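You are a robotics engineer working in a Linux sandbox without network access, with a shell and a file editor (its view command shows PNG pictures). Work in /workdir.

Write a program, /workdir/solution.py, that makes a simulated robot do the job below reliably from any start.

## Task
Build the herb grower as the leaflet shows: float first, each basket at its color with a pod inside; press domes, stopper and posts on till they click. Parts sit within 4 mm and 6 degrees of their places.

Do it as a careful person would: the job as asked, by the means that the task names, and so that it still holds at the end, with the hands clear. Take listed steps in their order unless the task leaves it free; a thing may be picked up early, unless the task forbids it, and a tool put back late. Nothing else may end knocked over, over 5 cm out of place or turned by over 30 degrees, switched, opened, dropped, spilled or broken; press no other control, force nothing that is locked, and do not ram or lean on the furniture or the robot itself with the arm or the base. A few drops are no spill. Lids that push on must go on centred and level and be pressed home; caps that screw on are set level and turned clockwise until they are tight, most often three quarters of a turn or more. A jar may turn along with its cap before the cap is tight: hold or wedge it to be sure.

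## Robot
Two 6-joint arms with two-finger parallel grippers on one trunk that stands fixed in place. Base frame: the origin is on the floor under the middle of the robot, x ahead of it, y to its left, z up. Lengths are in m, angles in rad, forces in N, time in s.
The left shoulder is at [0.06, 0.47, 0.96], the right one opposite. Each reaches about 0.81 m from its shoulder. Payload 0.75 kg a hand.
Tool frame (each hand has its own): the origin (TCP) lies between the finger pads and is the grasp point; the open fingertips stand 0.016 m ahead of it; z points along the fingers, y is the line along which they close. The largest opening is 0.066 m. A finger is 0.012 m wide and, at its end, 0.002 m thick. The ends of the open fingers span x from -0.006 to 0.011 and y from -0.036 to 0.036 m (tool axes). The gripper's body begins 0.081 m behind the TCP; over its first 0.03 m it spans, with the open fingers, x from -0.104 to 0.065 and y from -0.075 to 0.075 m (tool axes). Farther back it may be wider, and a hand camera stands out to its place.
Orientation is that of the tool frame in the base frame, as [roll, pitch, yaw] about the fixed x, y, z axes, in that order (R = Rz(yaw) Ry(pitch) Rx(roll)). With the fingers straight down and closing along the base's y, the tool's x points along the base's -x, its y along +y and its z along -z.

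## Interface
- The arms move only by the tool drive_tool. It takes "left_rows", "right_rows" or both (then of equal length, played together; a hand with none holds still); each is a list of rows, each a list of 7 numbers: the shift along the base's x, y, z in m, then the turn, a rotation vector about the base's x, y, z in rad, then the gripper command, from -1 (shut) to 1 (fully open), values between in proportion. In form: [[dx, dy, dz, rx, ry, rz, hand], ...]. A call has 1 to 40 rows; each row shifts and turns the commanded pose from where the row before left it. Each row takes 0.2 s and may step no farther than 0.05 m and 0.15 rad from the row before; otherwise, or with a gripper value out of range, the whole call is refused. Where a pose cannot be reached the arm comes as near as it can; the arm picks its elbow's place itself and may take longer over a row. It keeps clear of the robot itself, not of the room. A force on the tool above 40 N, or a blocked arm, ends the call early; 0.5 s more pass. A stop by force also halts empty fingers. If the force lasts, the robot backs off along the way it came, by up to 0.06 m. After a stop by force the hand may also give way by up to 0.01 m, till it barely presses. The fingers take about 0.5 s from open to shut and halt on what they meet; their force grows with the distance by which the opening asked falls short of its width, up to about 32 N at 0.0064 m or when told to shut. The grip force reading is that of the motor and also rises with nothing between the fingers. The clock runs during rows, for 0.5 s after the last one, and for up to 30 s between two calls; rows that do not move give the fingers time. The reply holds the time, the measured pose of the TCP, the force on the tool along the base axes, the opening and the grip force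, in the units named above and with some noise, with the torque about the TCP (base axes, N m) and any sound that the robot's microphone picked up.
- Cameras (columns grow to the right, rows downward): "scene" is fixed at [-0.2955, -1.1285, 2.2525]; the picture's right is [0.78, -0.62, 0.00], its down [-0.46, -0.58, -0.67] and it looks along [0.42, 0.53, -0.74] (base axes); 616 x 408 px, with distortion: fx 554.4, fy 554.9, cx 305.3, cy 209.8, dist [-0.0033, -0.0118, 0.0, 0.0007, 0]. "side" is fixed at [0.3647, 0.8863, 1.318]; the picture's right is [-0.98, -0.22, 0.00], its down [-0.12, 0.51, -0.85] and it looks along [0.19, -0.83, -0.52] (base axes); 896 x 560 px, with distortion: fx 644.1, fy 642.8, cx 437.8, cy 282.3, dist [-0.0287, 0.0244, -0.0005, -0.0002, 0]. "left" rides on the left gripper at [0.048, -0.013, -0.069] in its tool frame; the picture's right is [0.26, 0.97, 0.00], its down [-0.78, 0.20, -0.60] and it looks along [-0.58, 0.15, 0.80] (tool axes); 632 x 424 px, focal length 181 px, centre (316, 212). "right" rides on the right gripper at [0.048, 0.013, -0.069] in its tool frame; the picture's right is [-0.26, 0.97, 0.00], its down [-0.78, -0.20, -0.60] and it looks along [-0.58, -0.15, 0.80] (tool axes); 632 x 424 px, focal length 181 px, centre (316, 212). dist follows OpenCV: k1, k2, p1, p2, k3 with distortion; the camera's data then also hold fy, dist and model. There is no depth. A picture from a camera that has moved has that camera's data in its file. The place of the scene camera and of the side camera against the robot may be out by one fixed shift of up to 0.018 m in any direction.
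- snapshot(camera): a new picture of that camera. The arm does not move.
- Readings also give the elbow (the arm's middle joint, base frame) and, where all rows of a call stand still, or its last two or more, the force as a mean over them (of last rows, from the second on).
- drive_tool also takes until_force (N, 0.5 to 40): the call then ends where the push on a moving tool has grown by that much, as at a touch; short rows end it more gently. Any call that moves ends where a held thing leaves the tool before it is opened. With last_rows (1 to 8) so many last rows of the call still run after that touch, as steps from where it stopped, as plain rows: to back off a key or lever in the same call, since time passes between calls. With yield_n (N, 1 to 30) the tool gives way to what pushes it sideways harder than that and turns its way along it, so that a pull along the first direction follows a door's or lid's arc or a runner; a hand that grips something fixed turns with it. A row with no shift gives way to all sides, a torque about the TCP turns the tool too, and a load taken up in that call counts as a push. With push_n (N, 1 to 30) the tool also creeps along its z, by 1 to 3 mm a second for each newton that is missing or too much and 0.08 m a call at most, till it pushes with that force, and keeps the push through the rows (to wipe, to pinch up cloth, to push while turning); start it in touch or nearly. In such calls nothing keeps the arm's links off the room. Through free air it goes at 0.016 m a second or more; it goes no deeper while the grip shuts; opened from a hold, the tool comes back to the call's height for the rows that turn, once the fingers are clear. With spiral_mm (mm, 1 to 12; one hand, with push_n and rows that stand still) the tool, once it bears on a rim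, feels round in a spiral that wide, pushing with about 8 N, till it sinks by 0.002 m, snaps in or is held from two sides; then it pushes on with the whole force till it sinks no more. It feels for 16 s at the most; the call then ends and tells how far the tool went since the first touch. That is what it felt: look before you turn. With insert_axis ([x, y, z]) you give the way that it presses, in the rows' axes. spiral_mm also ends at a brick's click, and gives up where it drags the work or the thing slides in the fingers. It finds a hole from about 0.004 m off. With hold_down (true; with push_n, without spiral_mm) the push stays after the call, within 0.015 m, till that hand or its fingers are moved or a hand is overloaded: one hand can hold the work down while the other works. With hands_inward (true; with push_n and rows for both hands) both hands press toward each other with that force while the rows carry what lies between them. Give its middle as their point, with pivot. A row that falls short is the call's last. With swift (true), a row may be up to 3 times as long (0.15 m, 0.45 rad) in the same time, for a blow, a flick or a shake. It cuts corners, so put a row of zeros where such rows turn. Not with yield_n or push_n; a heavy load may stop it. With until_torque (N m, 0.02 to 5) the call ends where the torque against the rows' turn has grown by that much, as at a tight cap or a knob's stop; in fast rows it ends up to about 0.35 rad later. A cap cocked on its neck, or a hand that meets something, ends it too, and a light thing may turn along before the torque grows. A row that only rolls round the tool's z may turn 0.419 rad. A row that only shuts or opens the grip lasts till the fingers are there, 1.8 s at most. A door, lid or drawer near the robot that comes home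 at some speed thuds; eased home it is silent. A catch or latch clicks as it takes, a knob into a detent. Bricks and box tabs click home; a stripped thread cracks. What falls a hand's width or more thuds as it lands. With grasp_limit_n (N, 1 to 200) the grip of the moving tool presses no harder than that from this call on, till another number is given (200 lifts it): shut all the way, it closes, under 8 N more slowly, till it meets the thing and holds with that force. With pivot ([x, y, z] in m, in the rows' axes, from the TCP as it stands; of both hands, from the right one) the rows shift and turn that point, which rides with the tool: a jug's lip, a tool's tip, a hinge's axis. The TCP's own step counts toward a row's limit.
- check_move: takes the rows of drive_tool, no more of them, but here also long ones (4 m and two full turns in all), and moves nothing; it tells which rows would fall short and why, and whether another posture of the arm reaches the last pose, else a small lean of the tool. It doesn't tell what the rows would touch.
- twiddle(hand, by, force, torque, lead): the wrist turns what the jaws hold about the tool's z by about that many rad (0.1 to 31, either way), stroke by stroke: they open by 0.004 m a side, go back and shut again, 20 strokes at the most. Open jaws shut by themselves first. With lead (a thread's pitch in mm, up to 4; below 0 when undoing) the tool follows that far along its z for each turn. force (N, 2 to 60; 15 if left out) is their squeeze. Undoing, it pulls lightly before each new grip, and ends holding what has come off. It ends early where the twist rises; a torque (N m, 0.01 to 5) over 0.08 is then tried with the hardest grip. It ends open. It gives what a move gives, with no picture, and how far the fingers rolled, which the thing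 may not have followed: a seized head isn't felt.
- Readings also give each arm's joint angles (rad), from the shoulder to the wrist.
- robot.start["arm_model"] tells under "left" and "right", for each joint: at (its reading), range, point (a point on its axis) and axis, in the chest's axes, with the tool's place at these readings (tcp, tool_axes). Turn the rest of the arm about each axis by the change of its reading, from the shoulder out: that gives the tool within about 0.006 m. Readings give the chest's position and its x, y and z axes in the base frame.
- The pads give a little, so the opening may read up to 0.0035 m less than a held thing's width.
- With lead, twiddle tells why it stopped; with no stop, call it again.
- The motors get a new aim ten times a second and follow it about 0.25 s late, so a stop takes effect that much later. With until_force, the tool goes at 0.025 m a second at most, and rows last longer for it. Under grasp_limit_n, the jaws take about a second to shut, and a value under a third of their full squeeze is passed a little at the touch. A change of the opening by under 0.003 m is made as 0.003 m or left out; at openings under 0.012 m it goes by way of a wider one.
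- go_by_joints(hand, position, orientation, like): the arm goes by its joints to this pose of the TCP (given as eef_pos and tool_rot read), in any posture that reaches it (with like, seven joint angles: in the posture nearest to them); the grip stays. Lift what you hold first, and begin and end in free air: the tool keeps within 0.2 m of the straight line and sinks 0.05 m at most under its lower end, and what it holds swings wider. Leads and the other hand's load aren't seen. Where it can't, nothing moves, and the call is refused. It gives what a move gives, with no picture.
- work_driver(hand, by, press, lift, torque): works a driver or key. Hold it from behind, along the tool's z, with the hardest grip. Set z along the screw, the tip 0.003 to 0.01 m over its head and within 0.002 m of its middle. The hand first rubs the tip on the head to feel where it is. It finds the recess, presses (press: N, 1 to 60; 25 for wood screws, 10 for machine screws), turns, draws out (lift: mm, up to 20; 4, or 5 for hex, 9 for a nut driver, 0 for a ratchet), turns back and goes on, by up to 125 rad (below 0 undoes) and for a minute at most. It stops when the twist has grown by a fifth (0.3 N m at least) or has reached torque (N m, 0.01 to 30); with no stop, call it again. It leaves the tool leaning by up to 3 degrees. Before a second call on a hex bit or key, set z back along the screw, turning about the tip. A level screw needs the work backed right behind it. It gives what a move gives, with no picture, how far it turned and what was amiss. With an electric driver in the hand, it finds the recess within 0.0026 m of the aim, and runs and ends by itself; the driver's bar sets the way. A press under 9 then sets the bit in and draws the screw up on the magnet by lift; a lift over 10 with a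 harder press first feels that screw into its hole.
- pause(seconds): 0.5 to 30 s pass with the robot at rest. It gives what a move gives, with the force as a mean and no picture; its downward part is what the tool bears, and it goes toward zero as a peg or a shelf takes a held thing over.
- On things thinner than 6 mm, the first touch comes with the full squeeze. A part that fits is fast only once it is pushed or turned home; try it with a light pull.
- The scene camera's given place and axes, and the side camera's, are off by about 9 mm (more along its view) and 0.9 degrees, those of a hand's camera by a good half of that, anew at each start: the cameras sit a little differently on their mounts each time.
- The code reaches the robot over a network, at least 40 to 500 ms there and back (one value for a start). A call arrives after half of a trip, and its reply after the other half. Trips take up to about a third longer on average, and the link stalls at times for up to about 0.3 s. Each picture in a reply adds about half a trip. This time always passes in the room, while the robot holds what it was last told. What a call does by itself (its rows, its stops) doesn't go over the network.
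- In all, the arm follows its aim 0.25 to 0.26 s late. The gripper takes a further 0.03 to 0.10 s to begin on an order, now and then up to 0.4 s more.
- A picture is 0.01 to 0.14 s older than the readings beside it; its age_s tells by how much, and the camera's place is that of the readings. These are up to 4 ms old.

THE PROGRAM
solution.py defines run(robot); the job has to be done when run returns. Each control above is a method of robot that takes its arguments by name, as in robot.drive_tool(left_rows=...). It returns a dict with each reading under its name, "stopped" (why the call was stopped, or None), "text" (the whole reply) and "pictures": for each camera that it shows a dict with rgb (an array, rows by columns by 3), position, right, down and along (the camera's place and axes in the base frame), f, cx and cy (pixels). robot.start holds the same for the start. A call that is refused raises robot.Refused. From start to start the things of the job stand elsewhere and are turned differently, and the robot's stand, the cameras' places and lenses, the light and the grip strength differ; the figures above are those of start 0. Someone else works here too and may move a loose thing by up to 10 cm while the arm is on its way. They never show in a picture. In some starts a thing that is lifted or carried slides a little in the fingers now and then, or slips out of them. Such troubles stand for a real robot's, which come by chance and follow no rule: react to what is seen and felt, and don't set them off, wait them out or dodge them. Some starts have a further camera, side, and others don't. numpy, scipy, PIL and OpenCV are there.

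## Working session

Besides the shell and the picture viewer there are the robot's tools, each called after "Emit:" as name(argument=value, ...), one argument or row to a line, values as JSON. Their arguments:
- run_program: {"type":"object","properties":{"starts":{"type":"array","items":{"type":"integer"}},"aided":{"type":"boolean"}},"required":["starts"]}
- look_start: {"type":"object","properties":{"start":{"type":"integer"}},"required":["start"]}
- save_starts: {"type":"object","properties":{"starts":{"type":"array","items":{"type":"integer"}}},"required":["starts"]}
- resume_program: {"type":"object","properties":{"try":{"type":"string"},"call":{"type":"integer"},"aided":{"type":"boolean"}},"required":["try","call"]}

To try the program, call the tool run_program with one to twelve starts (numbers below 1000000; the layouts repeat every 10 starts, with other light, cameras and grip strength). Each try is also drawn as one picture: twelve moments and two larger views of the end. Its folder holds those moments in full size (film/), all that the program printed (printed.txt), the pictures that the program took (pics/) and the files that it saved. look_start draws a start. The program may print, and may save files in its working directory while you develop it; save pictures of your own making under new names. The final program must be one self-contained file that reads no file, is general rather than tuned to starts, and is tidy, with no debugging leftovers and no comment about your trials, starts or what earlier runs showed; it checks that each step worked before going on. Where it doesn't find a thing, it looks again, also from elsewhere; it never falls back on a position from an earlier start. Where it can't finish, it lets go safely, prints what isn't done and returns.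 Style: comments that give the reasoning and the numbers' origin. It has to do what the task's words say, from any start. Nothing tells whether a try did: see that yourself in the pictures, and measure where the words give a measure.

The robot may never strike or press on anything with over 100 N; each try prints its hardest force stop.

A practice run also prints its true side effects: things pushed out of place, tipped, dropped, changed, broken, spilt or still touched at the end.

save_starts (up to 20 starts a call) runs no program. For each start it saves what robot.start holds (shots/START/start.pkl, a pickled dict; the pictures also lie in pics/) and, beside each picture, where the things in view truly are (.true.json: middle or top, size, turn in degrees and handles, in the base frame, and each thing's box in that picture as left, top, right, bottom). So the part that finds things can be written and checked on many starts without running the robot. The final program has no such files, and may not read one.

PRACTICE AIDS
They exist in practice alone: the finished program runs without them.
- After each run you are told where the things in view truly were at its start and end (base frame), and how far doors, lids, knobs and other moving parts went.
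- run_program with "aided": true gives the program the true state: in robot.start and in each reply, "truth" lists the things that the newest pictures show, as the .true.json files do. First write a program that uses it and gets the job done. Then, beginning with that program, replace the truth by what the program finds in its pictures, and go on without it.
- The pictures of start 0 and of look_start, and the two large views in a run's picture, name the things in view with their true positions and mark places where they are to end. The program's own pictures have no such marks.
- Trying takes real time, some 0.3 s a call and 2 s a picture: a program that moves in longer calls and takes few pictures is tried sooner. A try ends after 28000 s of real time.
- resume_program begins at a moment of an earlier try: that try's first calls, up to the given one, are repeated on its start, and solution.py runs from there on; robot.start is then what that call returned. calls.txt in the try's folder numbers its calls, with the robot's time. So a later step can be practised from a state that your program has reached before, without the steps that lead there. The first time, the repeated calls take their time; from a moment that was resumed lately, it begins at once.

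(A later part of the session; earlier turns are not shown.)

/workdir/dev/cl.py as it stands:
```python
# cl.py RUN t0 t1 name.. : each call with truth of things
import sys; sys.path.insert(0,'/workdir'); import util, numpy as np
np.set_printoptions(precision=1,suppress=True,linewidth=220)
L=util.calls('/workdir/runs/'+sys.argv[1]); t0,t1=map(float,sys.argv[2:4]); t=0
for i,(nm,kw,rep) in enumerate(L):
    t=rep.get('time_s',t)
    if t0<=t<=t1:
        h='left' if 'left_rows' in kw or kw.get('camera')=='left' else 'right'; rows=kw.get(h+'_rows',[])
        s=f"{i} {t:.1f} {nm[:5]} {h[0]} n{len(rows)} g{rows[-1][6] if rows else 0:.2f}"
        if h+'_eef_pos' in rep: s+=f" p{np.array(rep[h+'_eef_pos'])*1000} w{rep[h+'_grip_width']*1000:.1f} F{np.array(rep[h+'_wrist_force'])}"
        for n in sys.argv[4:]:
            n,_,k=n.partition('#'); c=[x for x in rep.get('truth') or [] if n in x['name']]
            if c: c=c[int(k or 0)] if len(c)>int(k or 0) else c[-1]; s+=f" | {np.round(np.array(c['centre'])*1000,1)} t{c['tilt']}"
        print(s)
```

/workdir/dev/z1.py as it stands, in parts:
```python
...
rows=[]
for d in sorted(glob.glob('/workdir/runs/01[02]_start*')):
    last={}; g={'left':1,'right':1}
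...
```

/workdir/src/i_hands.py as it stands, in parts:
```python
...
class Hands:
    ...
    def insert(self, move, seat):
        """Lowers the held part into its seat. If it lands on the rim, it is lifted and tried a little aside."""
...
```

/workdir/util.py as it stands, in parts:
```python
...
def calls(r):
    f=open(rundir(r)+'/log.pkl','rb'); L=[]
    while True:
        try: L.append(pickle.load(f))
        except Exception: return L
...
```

```bash
cd /workdir && sed -e 's/01\[02\]_start/013_start/' -e '/^for x in rows/,$d' dev/z1.py > dev/z2.py; python dev/z2.py | grep -v open; python dev/cl.py 013_start104 668 692 yellow | cut -c1-170; python - <<'E'
import sys; sys.path.insert(0,'/workdir'); import util, numpy as np
np.set_printoptions(precision=1,suppress=True,linewidth=220)
L=util.calls('/workdir/runs/013_start104')
for i in range(289,302):
    if L[i][0]=='drive_tool': print(i,np.array(L[i][1]['right_rows'])[:,:6].sum(0)*1000, np.delete(L[i][2]['right_joint angles'],2)*1000)
E
```

```text
shut 0.4 0.7 small 7 cmd 0.8 mean [0.2 0.6 0.9] sd [0.8 1.3 2.1] max [2.1 2.6 6. ]
shut 0.4 0.7 big 2 cmd 2.9 mean [1.  0.3 1.8] sd [0.7 0.4 2.4] max [1.7 0.6 4.2]
shut 0.7 0.9 small 44 cmd 0.7 mean [ 0.2 -0.1  0.7] sd [0.6 0.6 1.3] max [1.9 1.9 4.7]
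shut 0.7 0.9 big 4 cmd 2.8 mean [ 0.3 -0.1  1.3] sd [0.6 0.7 0.8] max [1.3 1.1 2.6]
shut 0.9 1.1 small 56 cmd 0.7 mean [ 0.2 -0.1  0.4] sd [0.4 0.4 0.8] max [1.8 1.1 3.4]
shut 0.9 1.1 big 1 cmd 2.2 mean [ 0.8 -1.1  0.1] sd [0. 0. 0.] max [0.8 1.1 0.1]
shut 1.1 1.5 small 49 cmd 0.5 mean [ 0.  -0.   0.3] sd [0.4 0.5 0.5] max [1.  1.  2.4]
shut 1.5 3 small 30 cmd 0.5 mean [-0.  -0.   0.2] sd [0.3 0.4 0.2] max [0.9 1.  0.8]
ease 0.4 0.7 small 4 cmd 0.4 mean [-0.2  0.  -0. ] sd [0.6 0.7 2.5] max [0.8 1.  3.8]
ease 0.4 0.7 big 29 cmd 10.6 mean [ 0.2 -0.1  0.8] sd [0.5 0.8 2. ] max [1.8 3.3 8.3]
ease 0.7 0.9 small 4 cmd 1.0 mean [0.1 0.1 0.2] sd [0.1 0.2 0. ] max [0.3 0.4 0.2]
ease 0.7 0.9 big 136 cmd 11.6 mean [0.1 0.  0.4] sd [0.7 0.5 1.8] max [3.5 2.1 9.2]
ease 0.9 1.1 small 19 cmd 0.6 mean [ 0.  -0.   0.1] sd [0.3 0.2 0.1] max [0.9 0.6 0.4]
ease 0.9 1.1 big 210 cmd 14.1 mean [0.  0.  0.2] sd [0.4 0.4 0.9] max [1.3 2.2 4.9]
ease 1.1 1.5 small 19 cmd 0.6 mean [-0.  -0.   0.2] sd [0.2 0.2 0.1] max [0.5 0.6 0.3]
ease 1.1 1.5 big 127 cmd 12.6 mean [-0.   0.1  0.1] sd [0.3 0.3 0.4] max [1.  1.  1.4]
ease 1.5 3 small 3 cmd 0.9 mean [0.1 0.  0.1] sd [0.2 0.  0. ] max [0.4 0.1 0.1]
ease 1.5 3 big 61 cmd 8.2 mean [-0.1 -0.1  0.1] sd [0.5 0.3 0.2] max [1.3 0.9 1. ]
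289 668.2 drive r n3 g0.09 p[ 755.5 -279.1  813.7] w36.4 F[3.8 1.4 3.8] | [ 780. -281.  757.] t77
290 670.6 drive r n8 g0.09 p[ 756.2 -279.   765. ] w36.4 F[-21.7  -4.9   6.8] | [ 780. -282.  757.] t77
291 672.2 drive r n4 g0.09 p[ 756.1 -278.9  765.1] w36.4 F[12.4  3.5 -3.4] | [ 780. -282.  757.] t77
292 673.4 drive r n2 g0.09 p[ 756.  -278.2  764.8] w36.4 F[17.2  2.8 -8.1] | [ 780. -282.  757.] t77
293 675.0 drive r n4 g0.09 p[ 756.3 -277.4  766.6] w36.4 F[ 3.4  0.8 -2.2] | [ 780. -282.  757.] t77
294 676.2 drive r n2 g0.09 p[ 756.3 -277.3  766.8] w36.4 F[18.4  5.  -6.5] | [ 780. -282.  757.] t77
295 677.7 drive r n4 g0.09 p[ 756.7 -276.8  768.8] w36.4 F[-16.3  -3.5   1.1] | [ 780. -282.  757.] t77
296 679.1 drive r n3 g0.09 p[ 757.  -276.9  768.1] w36.4 F[24.2  5.9 -6.9] | [ 780. -281.  757.] t77
297 680.7 drive r n4 g0.09 p[ 757.5 -276.4  770.4] w36.4 F[-16.2  -3.3   1.6] | [ 780. -281.  757.] t77
298 682.1 drive r n3 g0.09 p[ 755.5 -276.8  765.5] w36.4 F[23.7  5.6 -8.6] | [ 780. -281.  757.] t77
299 683.7 drive r n4 g0.09 p[ 754.9 -277.2  764.8] w36.4 F[-5.5 -0.6 -2.1] | [ 780. -281.  757.] t77
300 687.3 drive r n4 g-1.00 p[ 757.  -274.6  770.8] w0.7 F[-5.2 -1.2  0.6] | [ 793. -283.  757.] t77
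301 689.1 drive r n4 g0.09 p[ 757.  -274.4  770.9] w35.7 F[-1.4  0.9  0.8] | [ 793. -283.  757.] t77
302 691.5 drive r n8 g0.09 p[ 756.3 -275.3  821.6] w35.7 F[ 3.2  0.  -7.8] | [ 793. -283.  757.] t77
289 [ -3.5  -0.9 -12.1  -5.9  10.2   8. ] [ 239. 1119.  717.  192.  564.  700.]
290 [  3.6   1.6 -44.    4.3 -15.1   3.7] [ 239. 1220.  679.  216.  503.  672.]
291 [ 1.1  0.9 10.3  1.8 -3.4 -2.9] [ 239. 1222.  675.  216.  508.  674.]
292 [  0.2   3.3   8.2   2.7 -15.1   8.1] [ 241. 1220.  679.  216.  501.  668.]
293 [-0.4 -2.5 -8.4 -5.1 12.1 -3.7] [ 241. 1220.  674.  220.  508.  667.]
294 [  0.9   0.7   8.4   5.1 -12.1   1.1] [ 241. 1220.  675.  220.  506.  667.]
295 [-0.7  0.2 -6.4 -1.9 13.7 -0.5] [ 241. 1220.  667.  222.  517.  668.]
296 [  0.7  -0.2   6.4   1.9 -13.7   0.5] [ 241. 1218.  674.  222.  506.  663.]
297 [-0.   0.6 -5.  -1.9 10.1  1.7] [ 241. 1220.  665.  223.  515.  665.]
298 [  0.   -0.6   5.    1.9 -10.1  -1.7] [ 241. 1218.  682.  232.  503.  654.]
299 [-1.4  0.7 -7.7 -0.  14.9  4.5] [ 241. 1218.  682.  229.  506.  658.]
300 [-0.6 -0.4 -0.7 -0.7  3.3 -1.3] [ 243. 1215.  675.  236.  504.  651.]
301 [0. 0. 0. 0. 0. 0.] [ 243. 1215.  675.  237.  504.  651.]
```

```bash
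cd /workdir && ls && wc -l src/*.py && cat build.sh && cat src/i_hands.py
```

```text
__pycache__
build.sh
dev
exp
kinfit.py
pics
runs
servofit.py
sfm.py
shots
solution.py
src
start0
tab.py
track.py
util.py
v
   107 src/a_head.py
   253 src/b_arm.py
    51 src/c_parts.py
   202 src/c_shape.py
   128 src/c_view.py
   127 src/d_calib.py
    25 src/dev_log.py
   228 src/e_find.py
    45 src/e_fit.py
   123 src/f_room.py
   223 src/g_plan.py
   231 src/h_eyes.py
   342 src/i_hands.py
   208 src/j_job.py
  2293 total
#!/bin/bash
# build.sh [extra exp files] : concatenates src/*.py into solution.py; FINAL=1 strips the dev parts
cd /workdir; : > solution.py
for n in a_head b_arm c_shape c_parts c_view d_calib e_fit e_find f_room g_plan h_eyes i_hands j_job; do cat src/$n.py >> solution.py; done
if [ -n "$FINAL" ]; then sed -i '/#dev$/d' solution.py; else cat src/dev_log.py >> solution.py; for n in "$@"; do cat exp/$n.py >> solution.py; done; fi
python -m py_compile solution.py && wc -l solution.py


# ---------------------------------------------------------------- handling

# Where a small part is tried in turn, in mm beside the measured seat: along the camera's line of
# sight, where pictures tell least, and across it. Aim and move together scatter by about 1 mm.
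ASIDE = [(0, 0), (0, 0), (1.5, 0), (-1.5, 0), (0, 1.5), (0, -1.5), (0, 0)]
FIRM = np.arange(6, 40, 5)      # N; push fits take 5 to 45, and the robot stops itself at 40


class Seat:
    """Where a part belongs: a point (mm) of the things that bear it. On its way the part first meets them
    at the height depth; it is in if it stops less than slack above its place. A part that fingers cannot
    follow is let go above its place and slides the rest."""

    def __init__(self, name, bases, point, depth, slack, clicks=False, slides=0):
        self.name, self.bases, self.point = name, bases, np.array(point) * MM
        self.depth, self.slack, self.clicks, self.slides = depth * MM, slack * MM, clicks, slides * MM

    @property
    def pose(self):
        points = [place(base.pose, self.point) for base in self.bases]
        along = points[-1] - points[0] if len(points) > 1 else self.bases[0].pose[:3, 0]
        return pose(np.mean(points, 0), turn(2, np.arctan2(along[1], along[0])))

    @property
    def release(self):
        return shifted(self.pose, self.slides * UP)

    def holds(self, thing):
        """Whether the part, as last measured, is in. A long part that is not rides up with one side."""
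        off, shape = thing.middle - place(self.pose, thing.shape.middle), thing.shape
        if norm(off) < 0.03: say('seated?', thing.name, off * 1000, lean_of(thing.pose) / DEG, thing.pose[2, :2] * np.ptp(shape.box, axis=0)[:2] * 1000)  #dev
        level = lean_of(thing.pose) < 8 * DEG if shape.round else np.abs(thing.pose[2, :2]) @ np.ptp(shape.box, axis=0)[:2] < self.slack
        highest = self.slack * (0.7 if shape.round and not self.clicks else 1)
        return level and not thing.askew and norm(off[:2]) < 5 * MM and -8 * MM < off[2] < highest


def squared(hold):
    """A round thing's pose in the tool frame after the pads have centred it and turned it square to them."""
    axis = hold[:3, 2]
    pinched = hold[:3, 3] + axis * ((PADS - hold[:3, 3]) @ axis)
    return pose(pinched * [1, 0, 1], spin(np.cross(axis, unit(axis * [1, 0, 1])))) @ pose(-pinched) @ hold


def aim(arm, goal, near):
    """The tool's pose that puts the held thing at a goal; a round thing keeps the turn it has near there."""
    R = (near @ arm.hold)[:3, :3]
    if arm.held.shape.round:
        goal = pose(goal[:3, 3], spin(np.cross(R[:, 2], goal[:3, 2])) @ R)
    return goal @ inverse(arm.hold)


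class Hands:
    def __init__(self, room, eyes):
        self.room, self.eyes = room, eyes

    def rise(self, arm, height=LIFT):
        """Straight up, as far as the arm reaches."""
        path = arm.line(shifted(arm.tool, height * UP))
        path = path[np.cumprod(arm.slack(path) > min(0, arm.slack(arm.q)) - 0.04) > 0]
        return arm.follow(path, pace=0.012, free=False) if len(path) else None

    def take(self, thing, move):
        """Checks from above that the thing is still there, goes down and shuts the fingers on it."""
        arm, grasp = move.arm, move.grasp
        self.eyes.use(arm)
        arm.grip = 2 * grasp.opening / FULL_OPENING - 1
        self.room.travel(arm, shifted(move.tool, LIFT * UP))
        planned, view, thing.views = thing.pose, arm.look(), []
        share = self.eyes.confirm(thing, [view], *((1, 0.8, 0.4) if thing.shape is POST else (2, 0.8) if thing.shape.round else (1, 0.3)))
        note('hover', view, [thing], self.room)  #dev
        if share is not None and share <= max(0, usual(thing) - 0.06 * thing.doubts):
            thing.doubts += 1
            raise Trouble(f"the {thing.name} is not where it was")
        loose = thing.shape.round and 30 * DEG < lean_of(thing.pose) < 150 * DEG or not grasp.width
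        move.tool = target = thing.pose @ inverse(planned) @ move.tool
        arm.settle(shifted(target, min(LIFT, (thing.shape.radius + thing.middle[2] + 0.018 - target[2, 3])) * UP))
        stop = arm.follow(arm.line(target), pace=0.01, free=False)
        for within in np.linspace(1.8, 3.5, 9) * MM:
            # Near the end of its reach the hand may shift by millimetres as it eases, so that comes before the check.
            stop = stop or arm.ease()
            say('down', gap(arm.tool, target) * 1000, 'tilt', np.degrees(np.arccos(-target[2, 2])))  #dev
            if stop or norm(target[:3, 3] - arm.tcp) > 9 * MM:
                break
            if norm(target[:3, 3] - arm.tcp) < within:
                arm.shut(thing.shape.squeeze)
                say('shut', thing.name, arm.opening * 1000, (grasp.width or 0) * 1000, arm.reply[arm.name + '_grip_force'], gap(arm.tool, target) * 1000)  #dev
                # The pads give by up to 3.5 mm.
                wider = arm.opening - (grasp.width or min(arm.opening, 2 * thing.shape.box[1, 0]))
                if arm.opening < 2 * MM or wider < -5 * MM:
                    break
                if wider < 3 * MM and (loose or -1 * MM - within < arm.tcp[2] - target[2, 3] < within + 2.7 * MM):
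                    hold = inverse(arm.tool) @ thing.pose
                    return squared(hold) if thing.shape.round else hold
                if loose:                   # it may roll away as the fingers open
                    break
                if wider > 3 * MM:          # the fingertips have caught a flange or shoulder just below
                    target = shifted(target, 2 * MM * UP)
                arm.set_opening(grasp.opening)
            stop = arm.follow(arm.line(target), pace=0.004, free=False)
        arm.set_opening(grasp.opening)
        self.rise(arm)
        raise Trouble(f"the fingers did not close well on the {thing.name}")

    def pick(self, thing, move):
        """Takes and lifts a thing. A short part that was found tipped, or that sits oddly in the fingers,
        may be askew by more than pictures show."""
        arm, shape, tipped = move.arm, thing.shape, 6 * DEG < lean_of(thing.pose) < 60 * DEG
        arm.hold = arm.first_hold = self.take(thing, move)
        arm.held, arm.took = thing, move
        if shape is DOME and self.eyes.anchor.distance(thing.middle[None], 1)[0] < 0.04:
            self.wriggle(arm, arm.tool, 2 * MM, 20 * MM, 5 * MM)       # wedged on its basket, it would take that along
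        self.rise(arm)
        _, share = self.look_at_hand(arm)
        if shape is POST or not shape.round:
            arm.first_hold = arm.hold
        elif not thing.rested:
            thing.askew |= tipped or arm.opening > (move.grasp.width or 0) + 1 * MM or share < usual(thing) + 0.03
        say('picked', thing.name, 'askew', thing.askew, tipped, (arm.opening - (move.grasp.width or 0)) * 1000, share)  #dev

    def look_at_hand(self, arm):
        """A picture of the held thing, and the share of its edges that fit there."""
        if arm.opening < 2 * MM:
            raise Trouble(f"the {arm.held.name} has slipped out")
        view = arm.look()
        share = self.eyes.in_hand(arm, view)
        note('held', view, [arm.held], self.room)  #dev
        return view, share

    def let_go(self, arm):
        arm.ease()
        thing, arm.held, narrow = arm.held, None, arm.opening + 2 * MM
        wide = min(max(arm.took.grasp.opening, arm.opening + 8 * MM), FULL_OPENING)
        for _ in range(3):
            arm.set_opening(wide)
            if arm.opening > wide - 3 * MM:
                break
            # The fingers are inside a basket's mouth, and spread there they would lift it.
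            arm.set_opening(min(narrow, arm.opening - 3 * MM))
            self.rise(arm, 6 * MM)
        self.rise(arm)
        return thing

    def drag(self, trough, move, goal):
        arm = move.arm
        hold = self.take(trough, move)
        arm.follow(arm.line(goal @ inverse(trough.pose) @ arm.tool), pace=0.006, free=False)
        dragged = arm.tool @ hold
        self.eyes.put(trough, pose([*dragged[:2, 3], trough.pose[2, 3]], turn(2, heading_of(dragged))))
        arm.set_opening(move.grasp.opening)
        self.rise(arm)

    def sink(self, arm, target, heights, short):
        """Lowers the tool to one height over the target after the other, till it stays behind: it has
        touched then, with about 0.7 N for each millimetre. short tells how high it still is."""
        for height in heights:
            # Near full reach a single move may fall short by chance, so an early touch has to be felt twice.
            for _ in range(2 if height > 0 else 1):
                stop = arm.follow(arm.line(shifted(target, height * UP)), pace=0.004, free=False)
                say('lower', height * 1000, short() * 1000, gap(target, arm.tool) * 1000, arm.reply[arm.name + '_wrist_force'])  #dev
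                if stop:
                    return
                if short() < height + (3.5 if height > 0 else 2) * MM:
                    break
            else:
                return

    def set_down(self, arm, tool, hold):
        """Puts the held thing where that tool pose and hold would have it, to be taken anew."""
        goal = tool @ hold
        self.room.travel(arm, shifted(tool, (0.03 if arm.held.shape.round else LIFT) * UP))
        self.look_at_hand(arm)
        target = aim(arm, goal, tool)
        if arm.slack(arm.ik(target)) < -0.03:       # it has swung too far in the fingers to be righted here
            target = tool
        arm.settle(shifted(target, 0.022 * UP), tries=1)
        self.sink(arm, target, np.array([3, -2.5, -6, -10]) * MM, lambda: arm.tcp[2] - target[2, 3])
        say('set down', gap(target, arm.tool) * 1000, goal[:3, 3] * 1000)  #dev
        thing = self.let_go(arm)
        thing.askew, thing.rested = False, True
        thing.pose = shifted(goal, (thing.pose[:3, 3] - goal[:3, 3]) * [1, 1, 0])
        view = arm.look()
        if self.eyes.confirm(thing, [view], 2.5, 1) and lean_of(goal) < 1 * DEG:
            thing.views = [view]
        note('set down', view, [thing], self.room)  #dev

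    def put_back(self, arm):
        self.set_down(arm, arm.took.tool, inverse(arm.took.grasp.pose))

    def put_away(self, arm):
        """Frees the hand in any case: if the part cannot go back, it goes down where it is."""
        try:
            self.put_back(arm)
        except Trouble:
            if arm.opening > 2 * MM:
                height = carry(arm.held.pose, arm.held.shape.skin)[:, 2].min() - self.room.table
                target = shifted(arm.tool, -height * UP)
                self.sink(arm, target, np.arange(height, -0.01, -0.008), lambda: arm.tcp[2] - target[2, 3])
            self.let_go(arm)

    def vantage(self, arm, tool, seat, earlier):
        """A pose near the seat from which the held thing and the fingers hide little of it, and which
        differs from the earlier ones."""
        shifts = np.array([r * turn(2, heading)[:, 0] + (seat.depth + height) * UP for r, height in (
            (0.02, 0.02), (0.04, 0.02), (0.07, 0.03), (0.1, 0.06)) for heading in HEADINGS[::2]] + [(seat.depth + 0.02) * UP])
        T = shifted(tool, shifts)
        score = (100 * np.minimum(self.room.clearance(arm, arm.ik(T), arm.opening, loaded=True) - 0.01, 0)
                 + 100 * np.minimum(arm.slack(arm.ik(T)), 0) - 8 * norm(shifts[:, :2]))
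        entry, near = seat.release[:3, 3] + seat.depth * UP, 0.02 if arm.held.shape.round else 0.15
        for k in np.flatnonzero(score > score.max() - 3):
            shown = sum((1 / (1 + (norm(self.room.in_sight(arm, T[k], base) - entry) / near) ** 4)).sum()
                        for base in (seat.bases if arm.held.shape is not LAMP else [self.eyes.anchor]))
            score[k] += np.log(1 + shown) - 0.4 * sum(norm(T[k, :3, 3] - view.tool[:3, 3]) < 0.02 for view in earlier)
        return T[score.argmax()]

    def line_up(self, arm, seat):
        """Measures the held thing and its seat in one picture, so that the camera's errors drop out."""
        view, _ = self.look_at_hand(arm)
        self.eyes.follow_work([view])
        for base in seat.bases:
            if base is not self.eyes.anchor and arm.held.shape.round and self.eyes.confirm(base, [view], 1.2, 0.5) == 0:
                raise Trouble(f"the {base.name} is not in its place")
        note('line up', view, [arm.held, self.eyes.anchor] + seat.bases, self.room)  #dev
        return view

    def insert(self, move, seat):
        """Lowers the held part into its seat. If it lands on the rim, it is lifted and tried a little aside."""
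        arm, tool, views = move.arm, move.tool, []
        thing, clicks = arm.held, arm.clicks
        for aside in ASIDE[:{DECK: 1, LAMP: 2}.get(thing.shape)]:         # a miss loosens the hold on a long part
            self.room.travel(arm, self.vantage(arm, tool, seat, views))
            views.append(self.line_up(arm, seat))
            tool = aim(arm, seat.release, tool)
            across = unit(tool[:3, 1] * [1, 1, 0])
            target = shifted(tool, (aside[0] * np.cross(across, UP) + aside[1] * across) * MM)
            above = shifted(target, (seat.depth + 6 * MM) * UP)
            self.room.travel(arm, above)
            arm.settle(above, within=0.7 * MM)
            say('above', aside, gap(target, arm.tool) * 1000, 'tilt', np.degrees(np.arccos(-target[2, 2])))  #dev
            if self.lower(arm, target, seat) or arm.clicks > clicks:
                break
            self.rise(arm, max(5 * MM, above[2, 3] + 5 * MM - arm.tcp[2]))
        else:
            # Either the part or its seat is not where it seems, so both are measured anew.
            thing.askew = thing.shape is not POST
            for base in seat.bases + [self.eyes.anchor]:
                base.views = []
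            raise Trouble(f"the {thing.name} does not go in")
        if thing.shape is LAMP:
            # The posts have 3 mm of play at their tops, so the bar is drawn over the middle of the deck.
            arm.follow(arm.line(shifted(arm.tool, (self.eyes.anchor.middle - thing.middle) * [1, 1, 0])), pace=0.004, free=False)
            for post in seat.bases:
                post.pose = pose(post.pose[:3, 3])
        self.let_go(arm)
        thing.pose, thing.clicked, thing.rested = seat.pose, arm.clicks > clicks, False
        if seat.clicks:
            self.room.work.append(thing)
        else:
            self.eyes.measure(thing, arm)

    def lower(self, arm, target, seat):
        """Whether the part went in."""
        shape, goal = arm.held.shape, target @ arm.hold
        # A long part that catches with one end tips, so both ends count.
        ends = np.array([[-1, 0, 0], [1, 0, 0]]) * shape.box[1, 0] * (not shape.round)

        def short():
            return (carry(arm.tool @ arm.hold, ends) - carry(goal, ends))[:, 2].max()

        first = seat.depth - 6 * MM
        heights = np.linspace(first, -3 * MM, int((first + 3 * MM) / (10 * MM)) + 2)
        self.sink(arm, target, [first, 0] if seat.slides else [*heights, -6 * MM], short)
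        # A deck that rides on its 6 mm lip hardly shows it; higher up it has met the float's stem, which only gives way.
        for low, high, radius in {DECK: [(-9, 7.5, 4), (2, 7.5, 4)], LAMP: [(seat.slack / MM, 25, 5)] * 4}.get(shape, []):
            if low < short() / MM < high:
                self.rub(arm, target, radius * MM)
                self.sink(arm, target, [-4 * MM], short)
        if not shape.round and self.look_at_hand(arm)[1] < 0.7 and shape is DECK:
            return False                    # it has twisted in the fingers; otherwise 0.9 of its edges show
        # Through the grip alone a part takes 0.45 of the squeeze; then the fingers just slide.
        if seat.clicks and short() < seat.slack + 2 * MM:
            self.bear(arm, arm.hold[:3, 3], np.arange(4.5, 0.45 * shape.squeeze, 4.5))
        say('short', short() * 1000, gap(target, arm.tool) * 1000)  #dev
        skidded = seat.clicks and norm(gap(target, arm.tool)[:2]) > 6 * MM
        return short() < seat.slack and not skidded

    def rub(self, arm, target, radius):
        """Slides a long part round in a widening spiral, so that one side after the other drops in. The joints
        are so soft that their commands must also run ahead by the part's friction, 1.2 N under a push of 1.4 N."""
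        phase = np.linspace(0, 1, 73)[1:]
        size = np.minimum(0.3 + phase, 6 * (1 - phase)).clip(0, 1)
        way = size[:, None] * turn(2, 6 * np.pi * phase)[:, :, 0]
        wag = 0.8 * DEG * size * np.sin(10 * np.pi * phase)
        q = arm.ik(nudged(shifted(target, (arm.tcp[2] - target[2, 3] - 2 * MM) * UP), np.c_[radius * way, wag[:, None] * UP]))
        arm.follow(q + arm.give(q, 1.2 * way - 1.4 * UP), pace=0.004, free=False)
        say('rub', gap(target, arm.tool) * 1000)  #dev

    def bear(self, arm, at, forces):
        """Presses harder and harder till it clicks."""
        over, clicks = arm.tool, arm.clicks
        for force in forces:
            stop = arm.press(over, force, at)
            say('press', force, gap(over, arm.tool) * 1000, arm.reply[arm.name + '_wrist_force'], arm.opening * 1000)  #dev
            if stop or arm.clicks > clicks or norm(arm.tcp - over[:3, 3]) > 12 * MM:
                break
        arm.ease()

    def poke(self, thing, seat, move):
        """Presses with shut fingers on a part that has not clicked. Returns whether it sat well enough for that."""
        arm, planned = move.arm, thing.pose
        self.eyes.use(arm)
        arm.grip = -1.0
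        self.room.travel(arm, shifted(move.tool, 0.035 * UP))
        view = arm.look()
        self.eyes.follow_work([view])
        note('push', view, [thing, self.eyes.anchor], self.room)  #dev
        target = thing.pose @ inverse(planned) @ move.tool
        arm.settle(shifted(target, (seat.depth + 4 * MM) * UP))
        self.sink(arm, target, np.array([3, -3, -6]) * MM, lambda: arm.tcp[2] - target[2, 3])
        # Higher up it is cocked on the rim, and lower down the fingers have missed it.
        sits = -4 * MM < arm.tcp[2] - target[2, 3] < 7 * MM
        if sits:
            self.bear(arm, place(inverse(target) @ thing.pose, thing.shape.height * UP), FIRM)
        # Unless it has clicked, it is set anew if it stays high, as a wedged one does by 5 mm, or after two presses.
        thing.askew = not sits or arm.tcp[2] - target[2, 3] > 2.5 * MM or thing.presses == 1
        say('pushed', thing.name, gap(target, arm.tool) * 1000)  #dev
        self.rise(arm, 0.035)
        return sits

    def drive_in(self, post, seat, move):
        """Takes a post that has not clicked by its top pin, sets it upright and presses on its shoulder."""
        arm = move.arm
        arm.hold = arm.first_hold = self.take(post, move)
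        arm.held, arm.took = post, move
        upright = aim(arm, seat.pose, arm.tool)
        arm.follow(arm.line(shifted(upright, (arm.tcp[2] - upright[2, 3]) * UP)), pace=0.004, free=False)
        self.bear(arm, PADS, FIRM)
        say('pushed', post.name, gap(upright, arm.tool) * 1000)  #dev
        self.let_go(arm)
        post.pose = seat.pose
        return True
```

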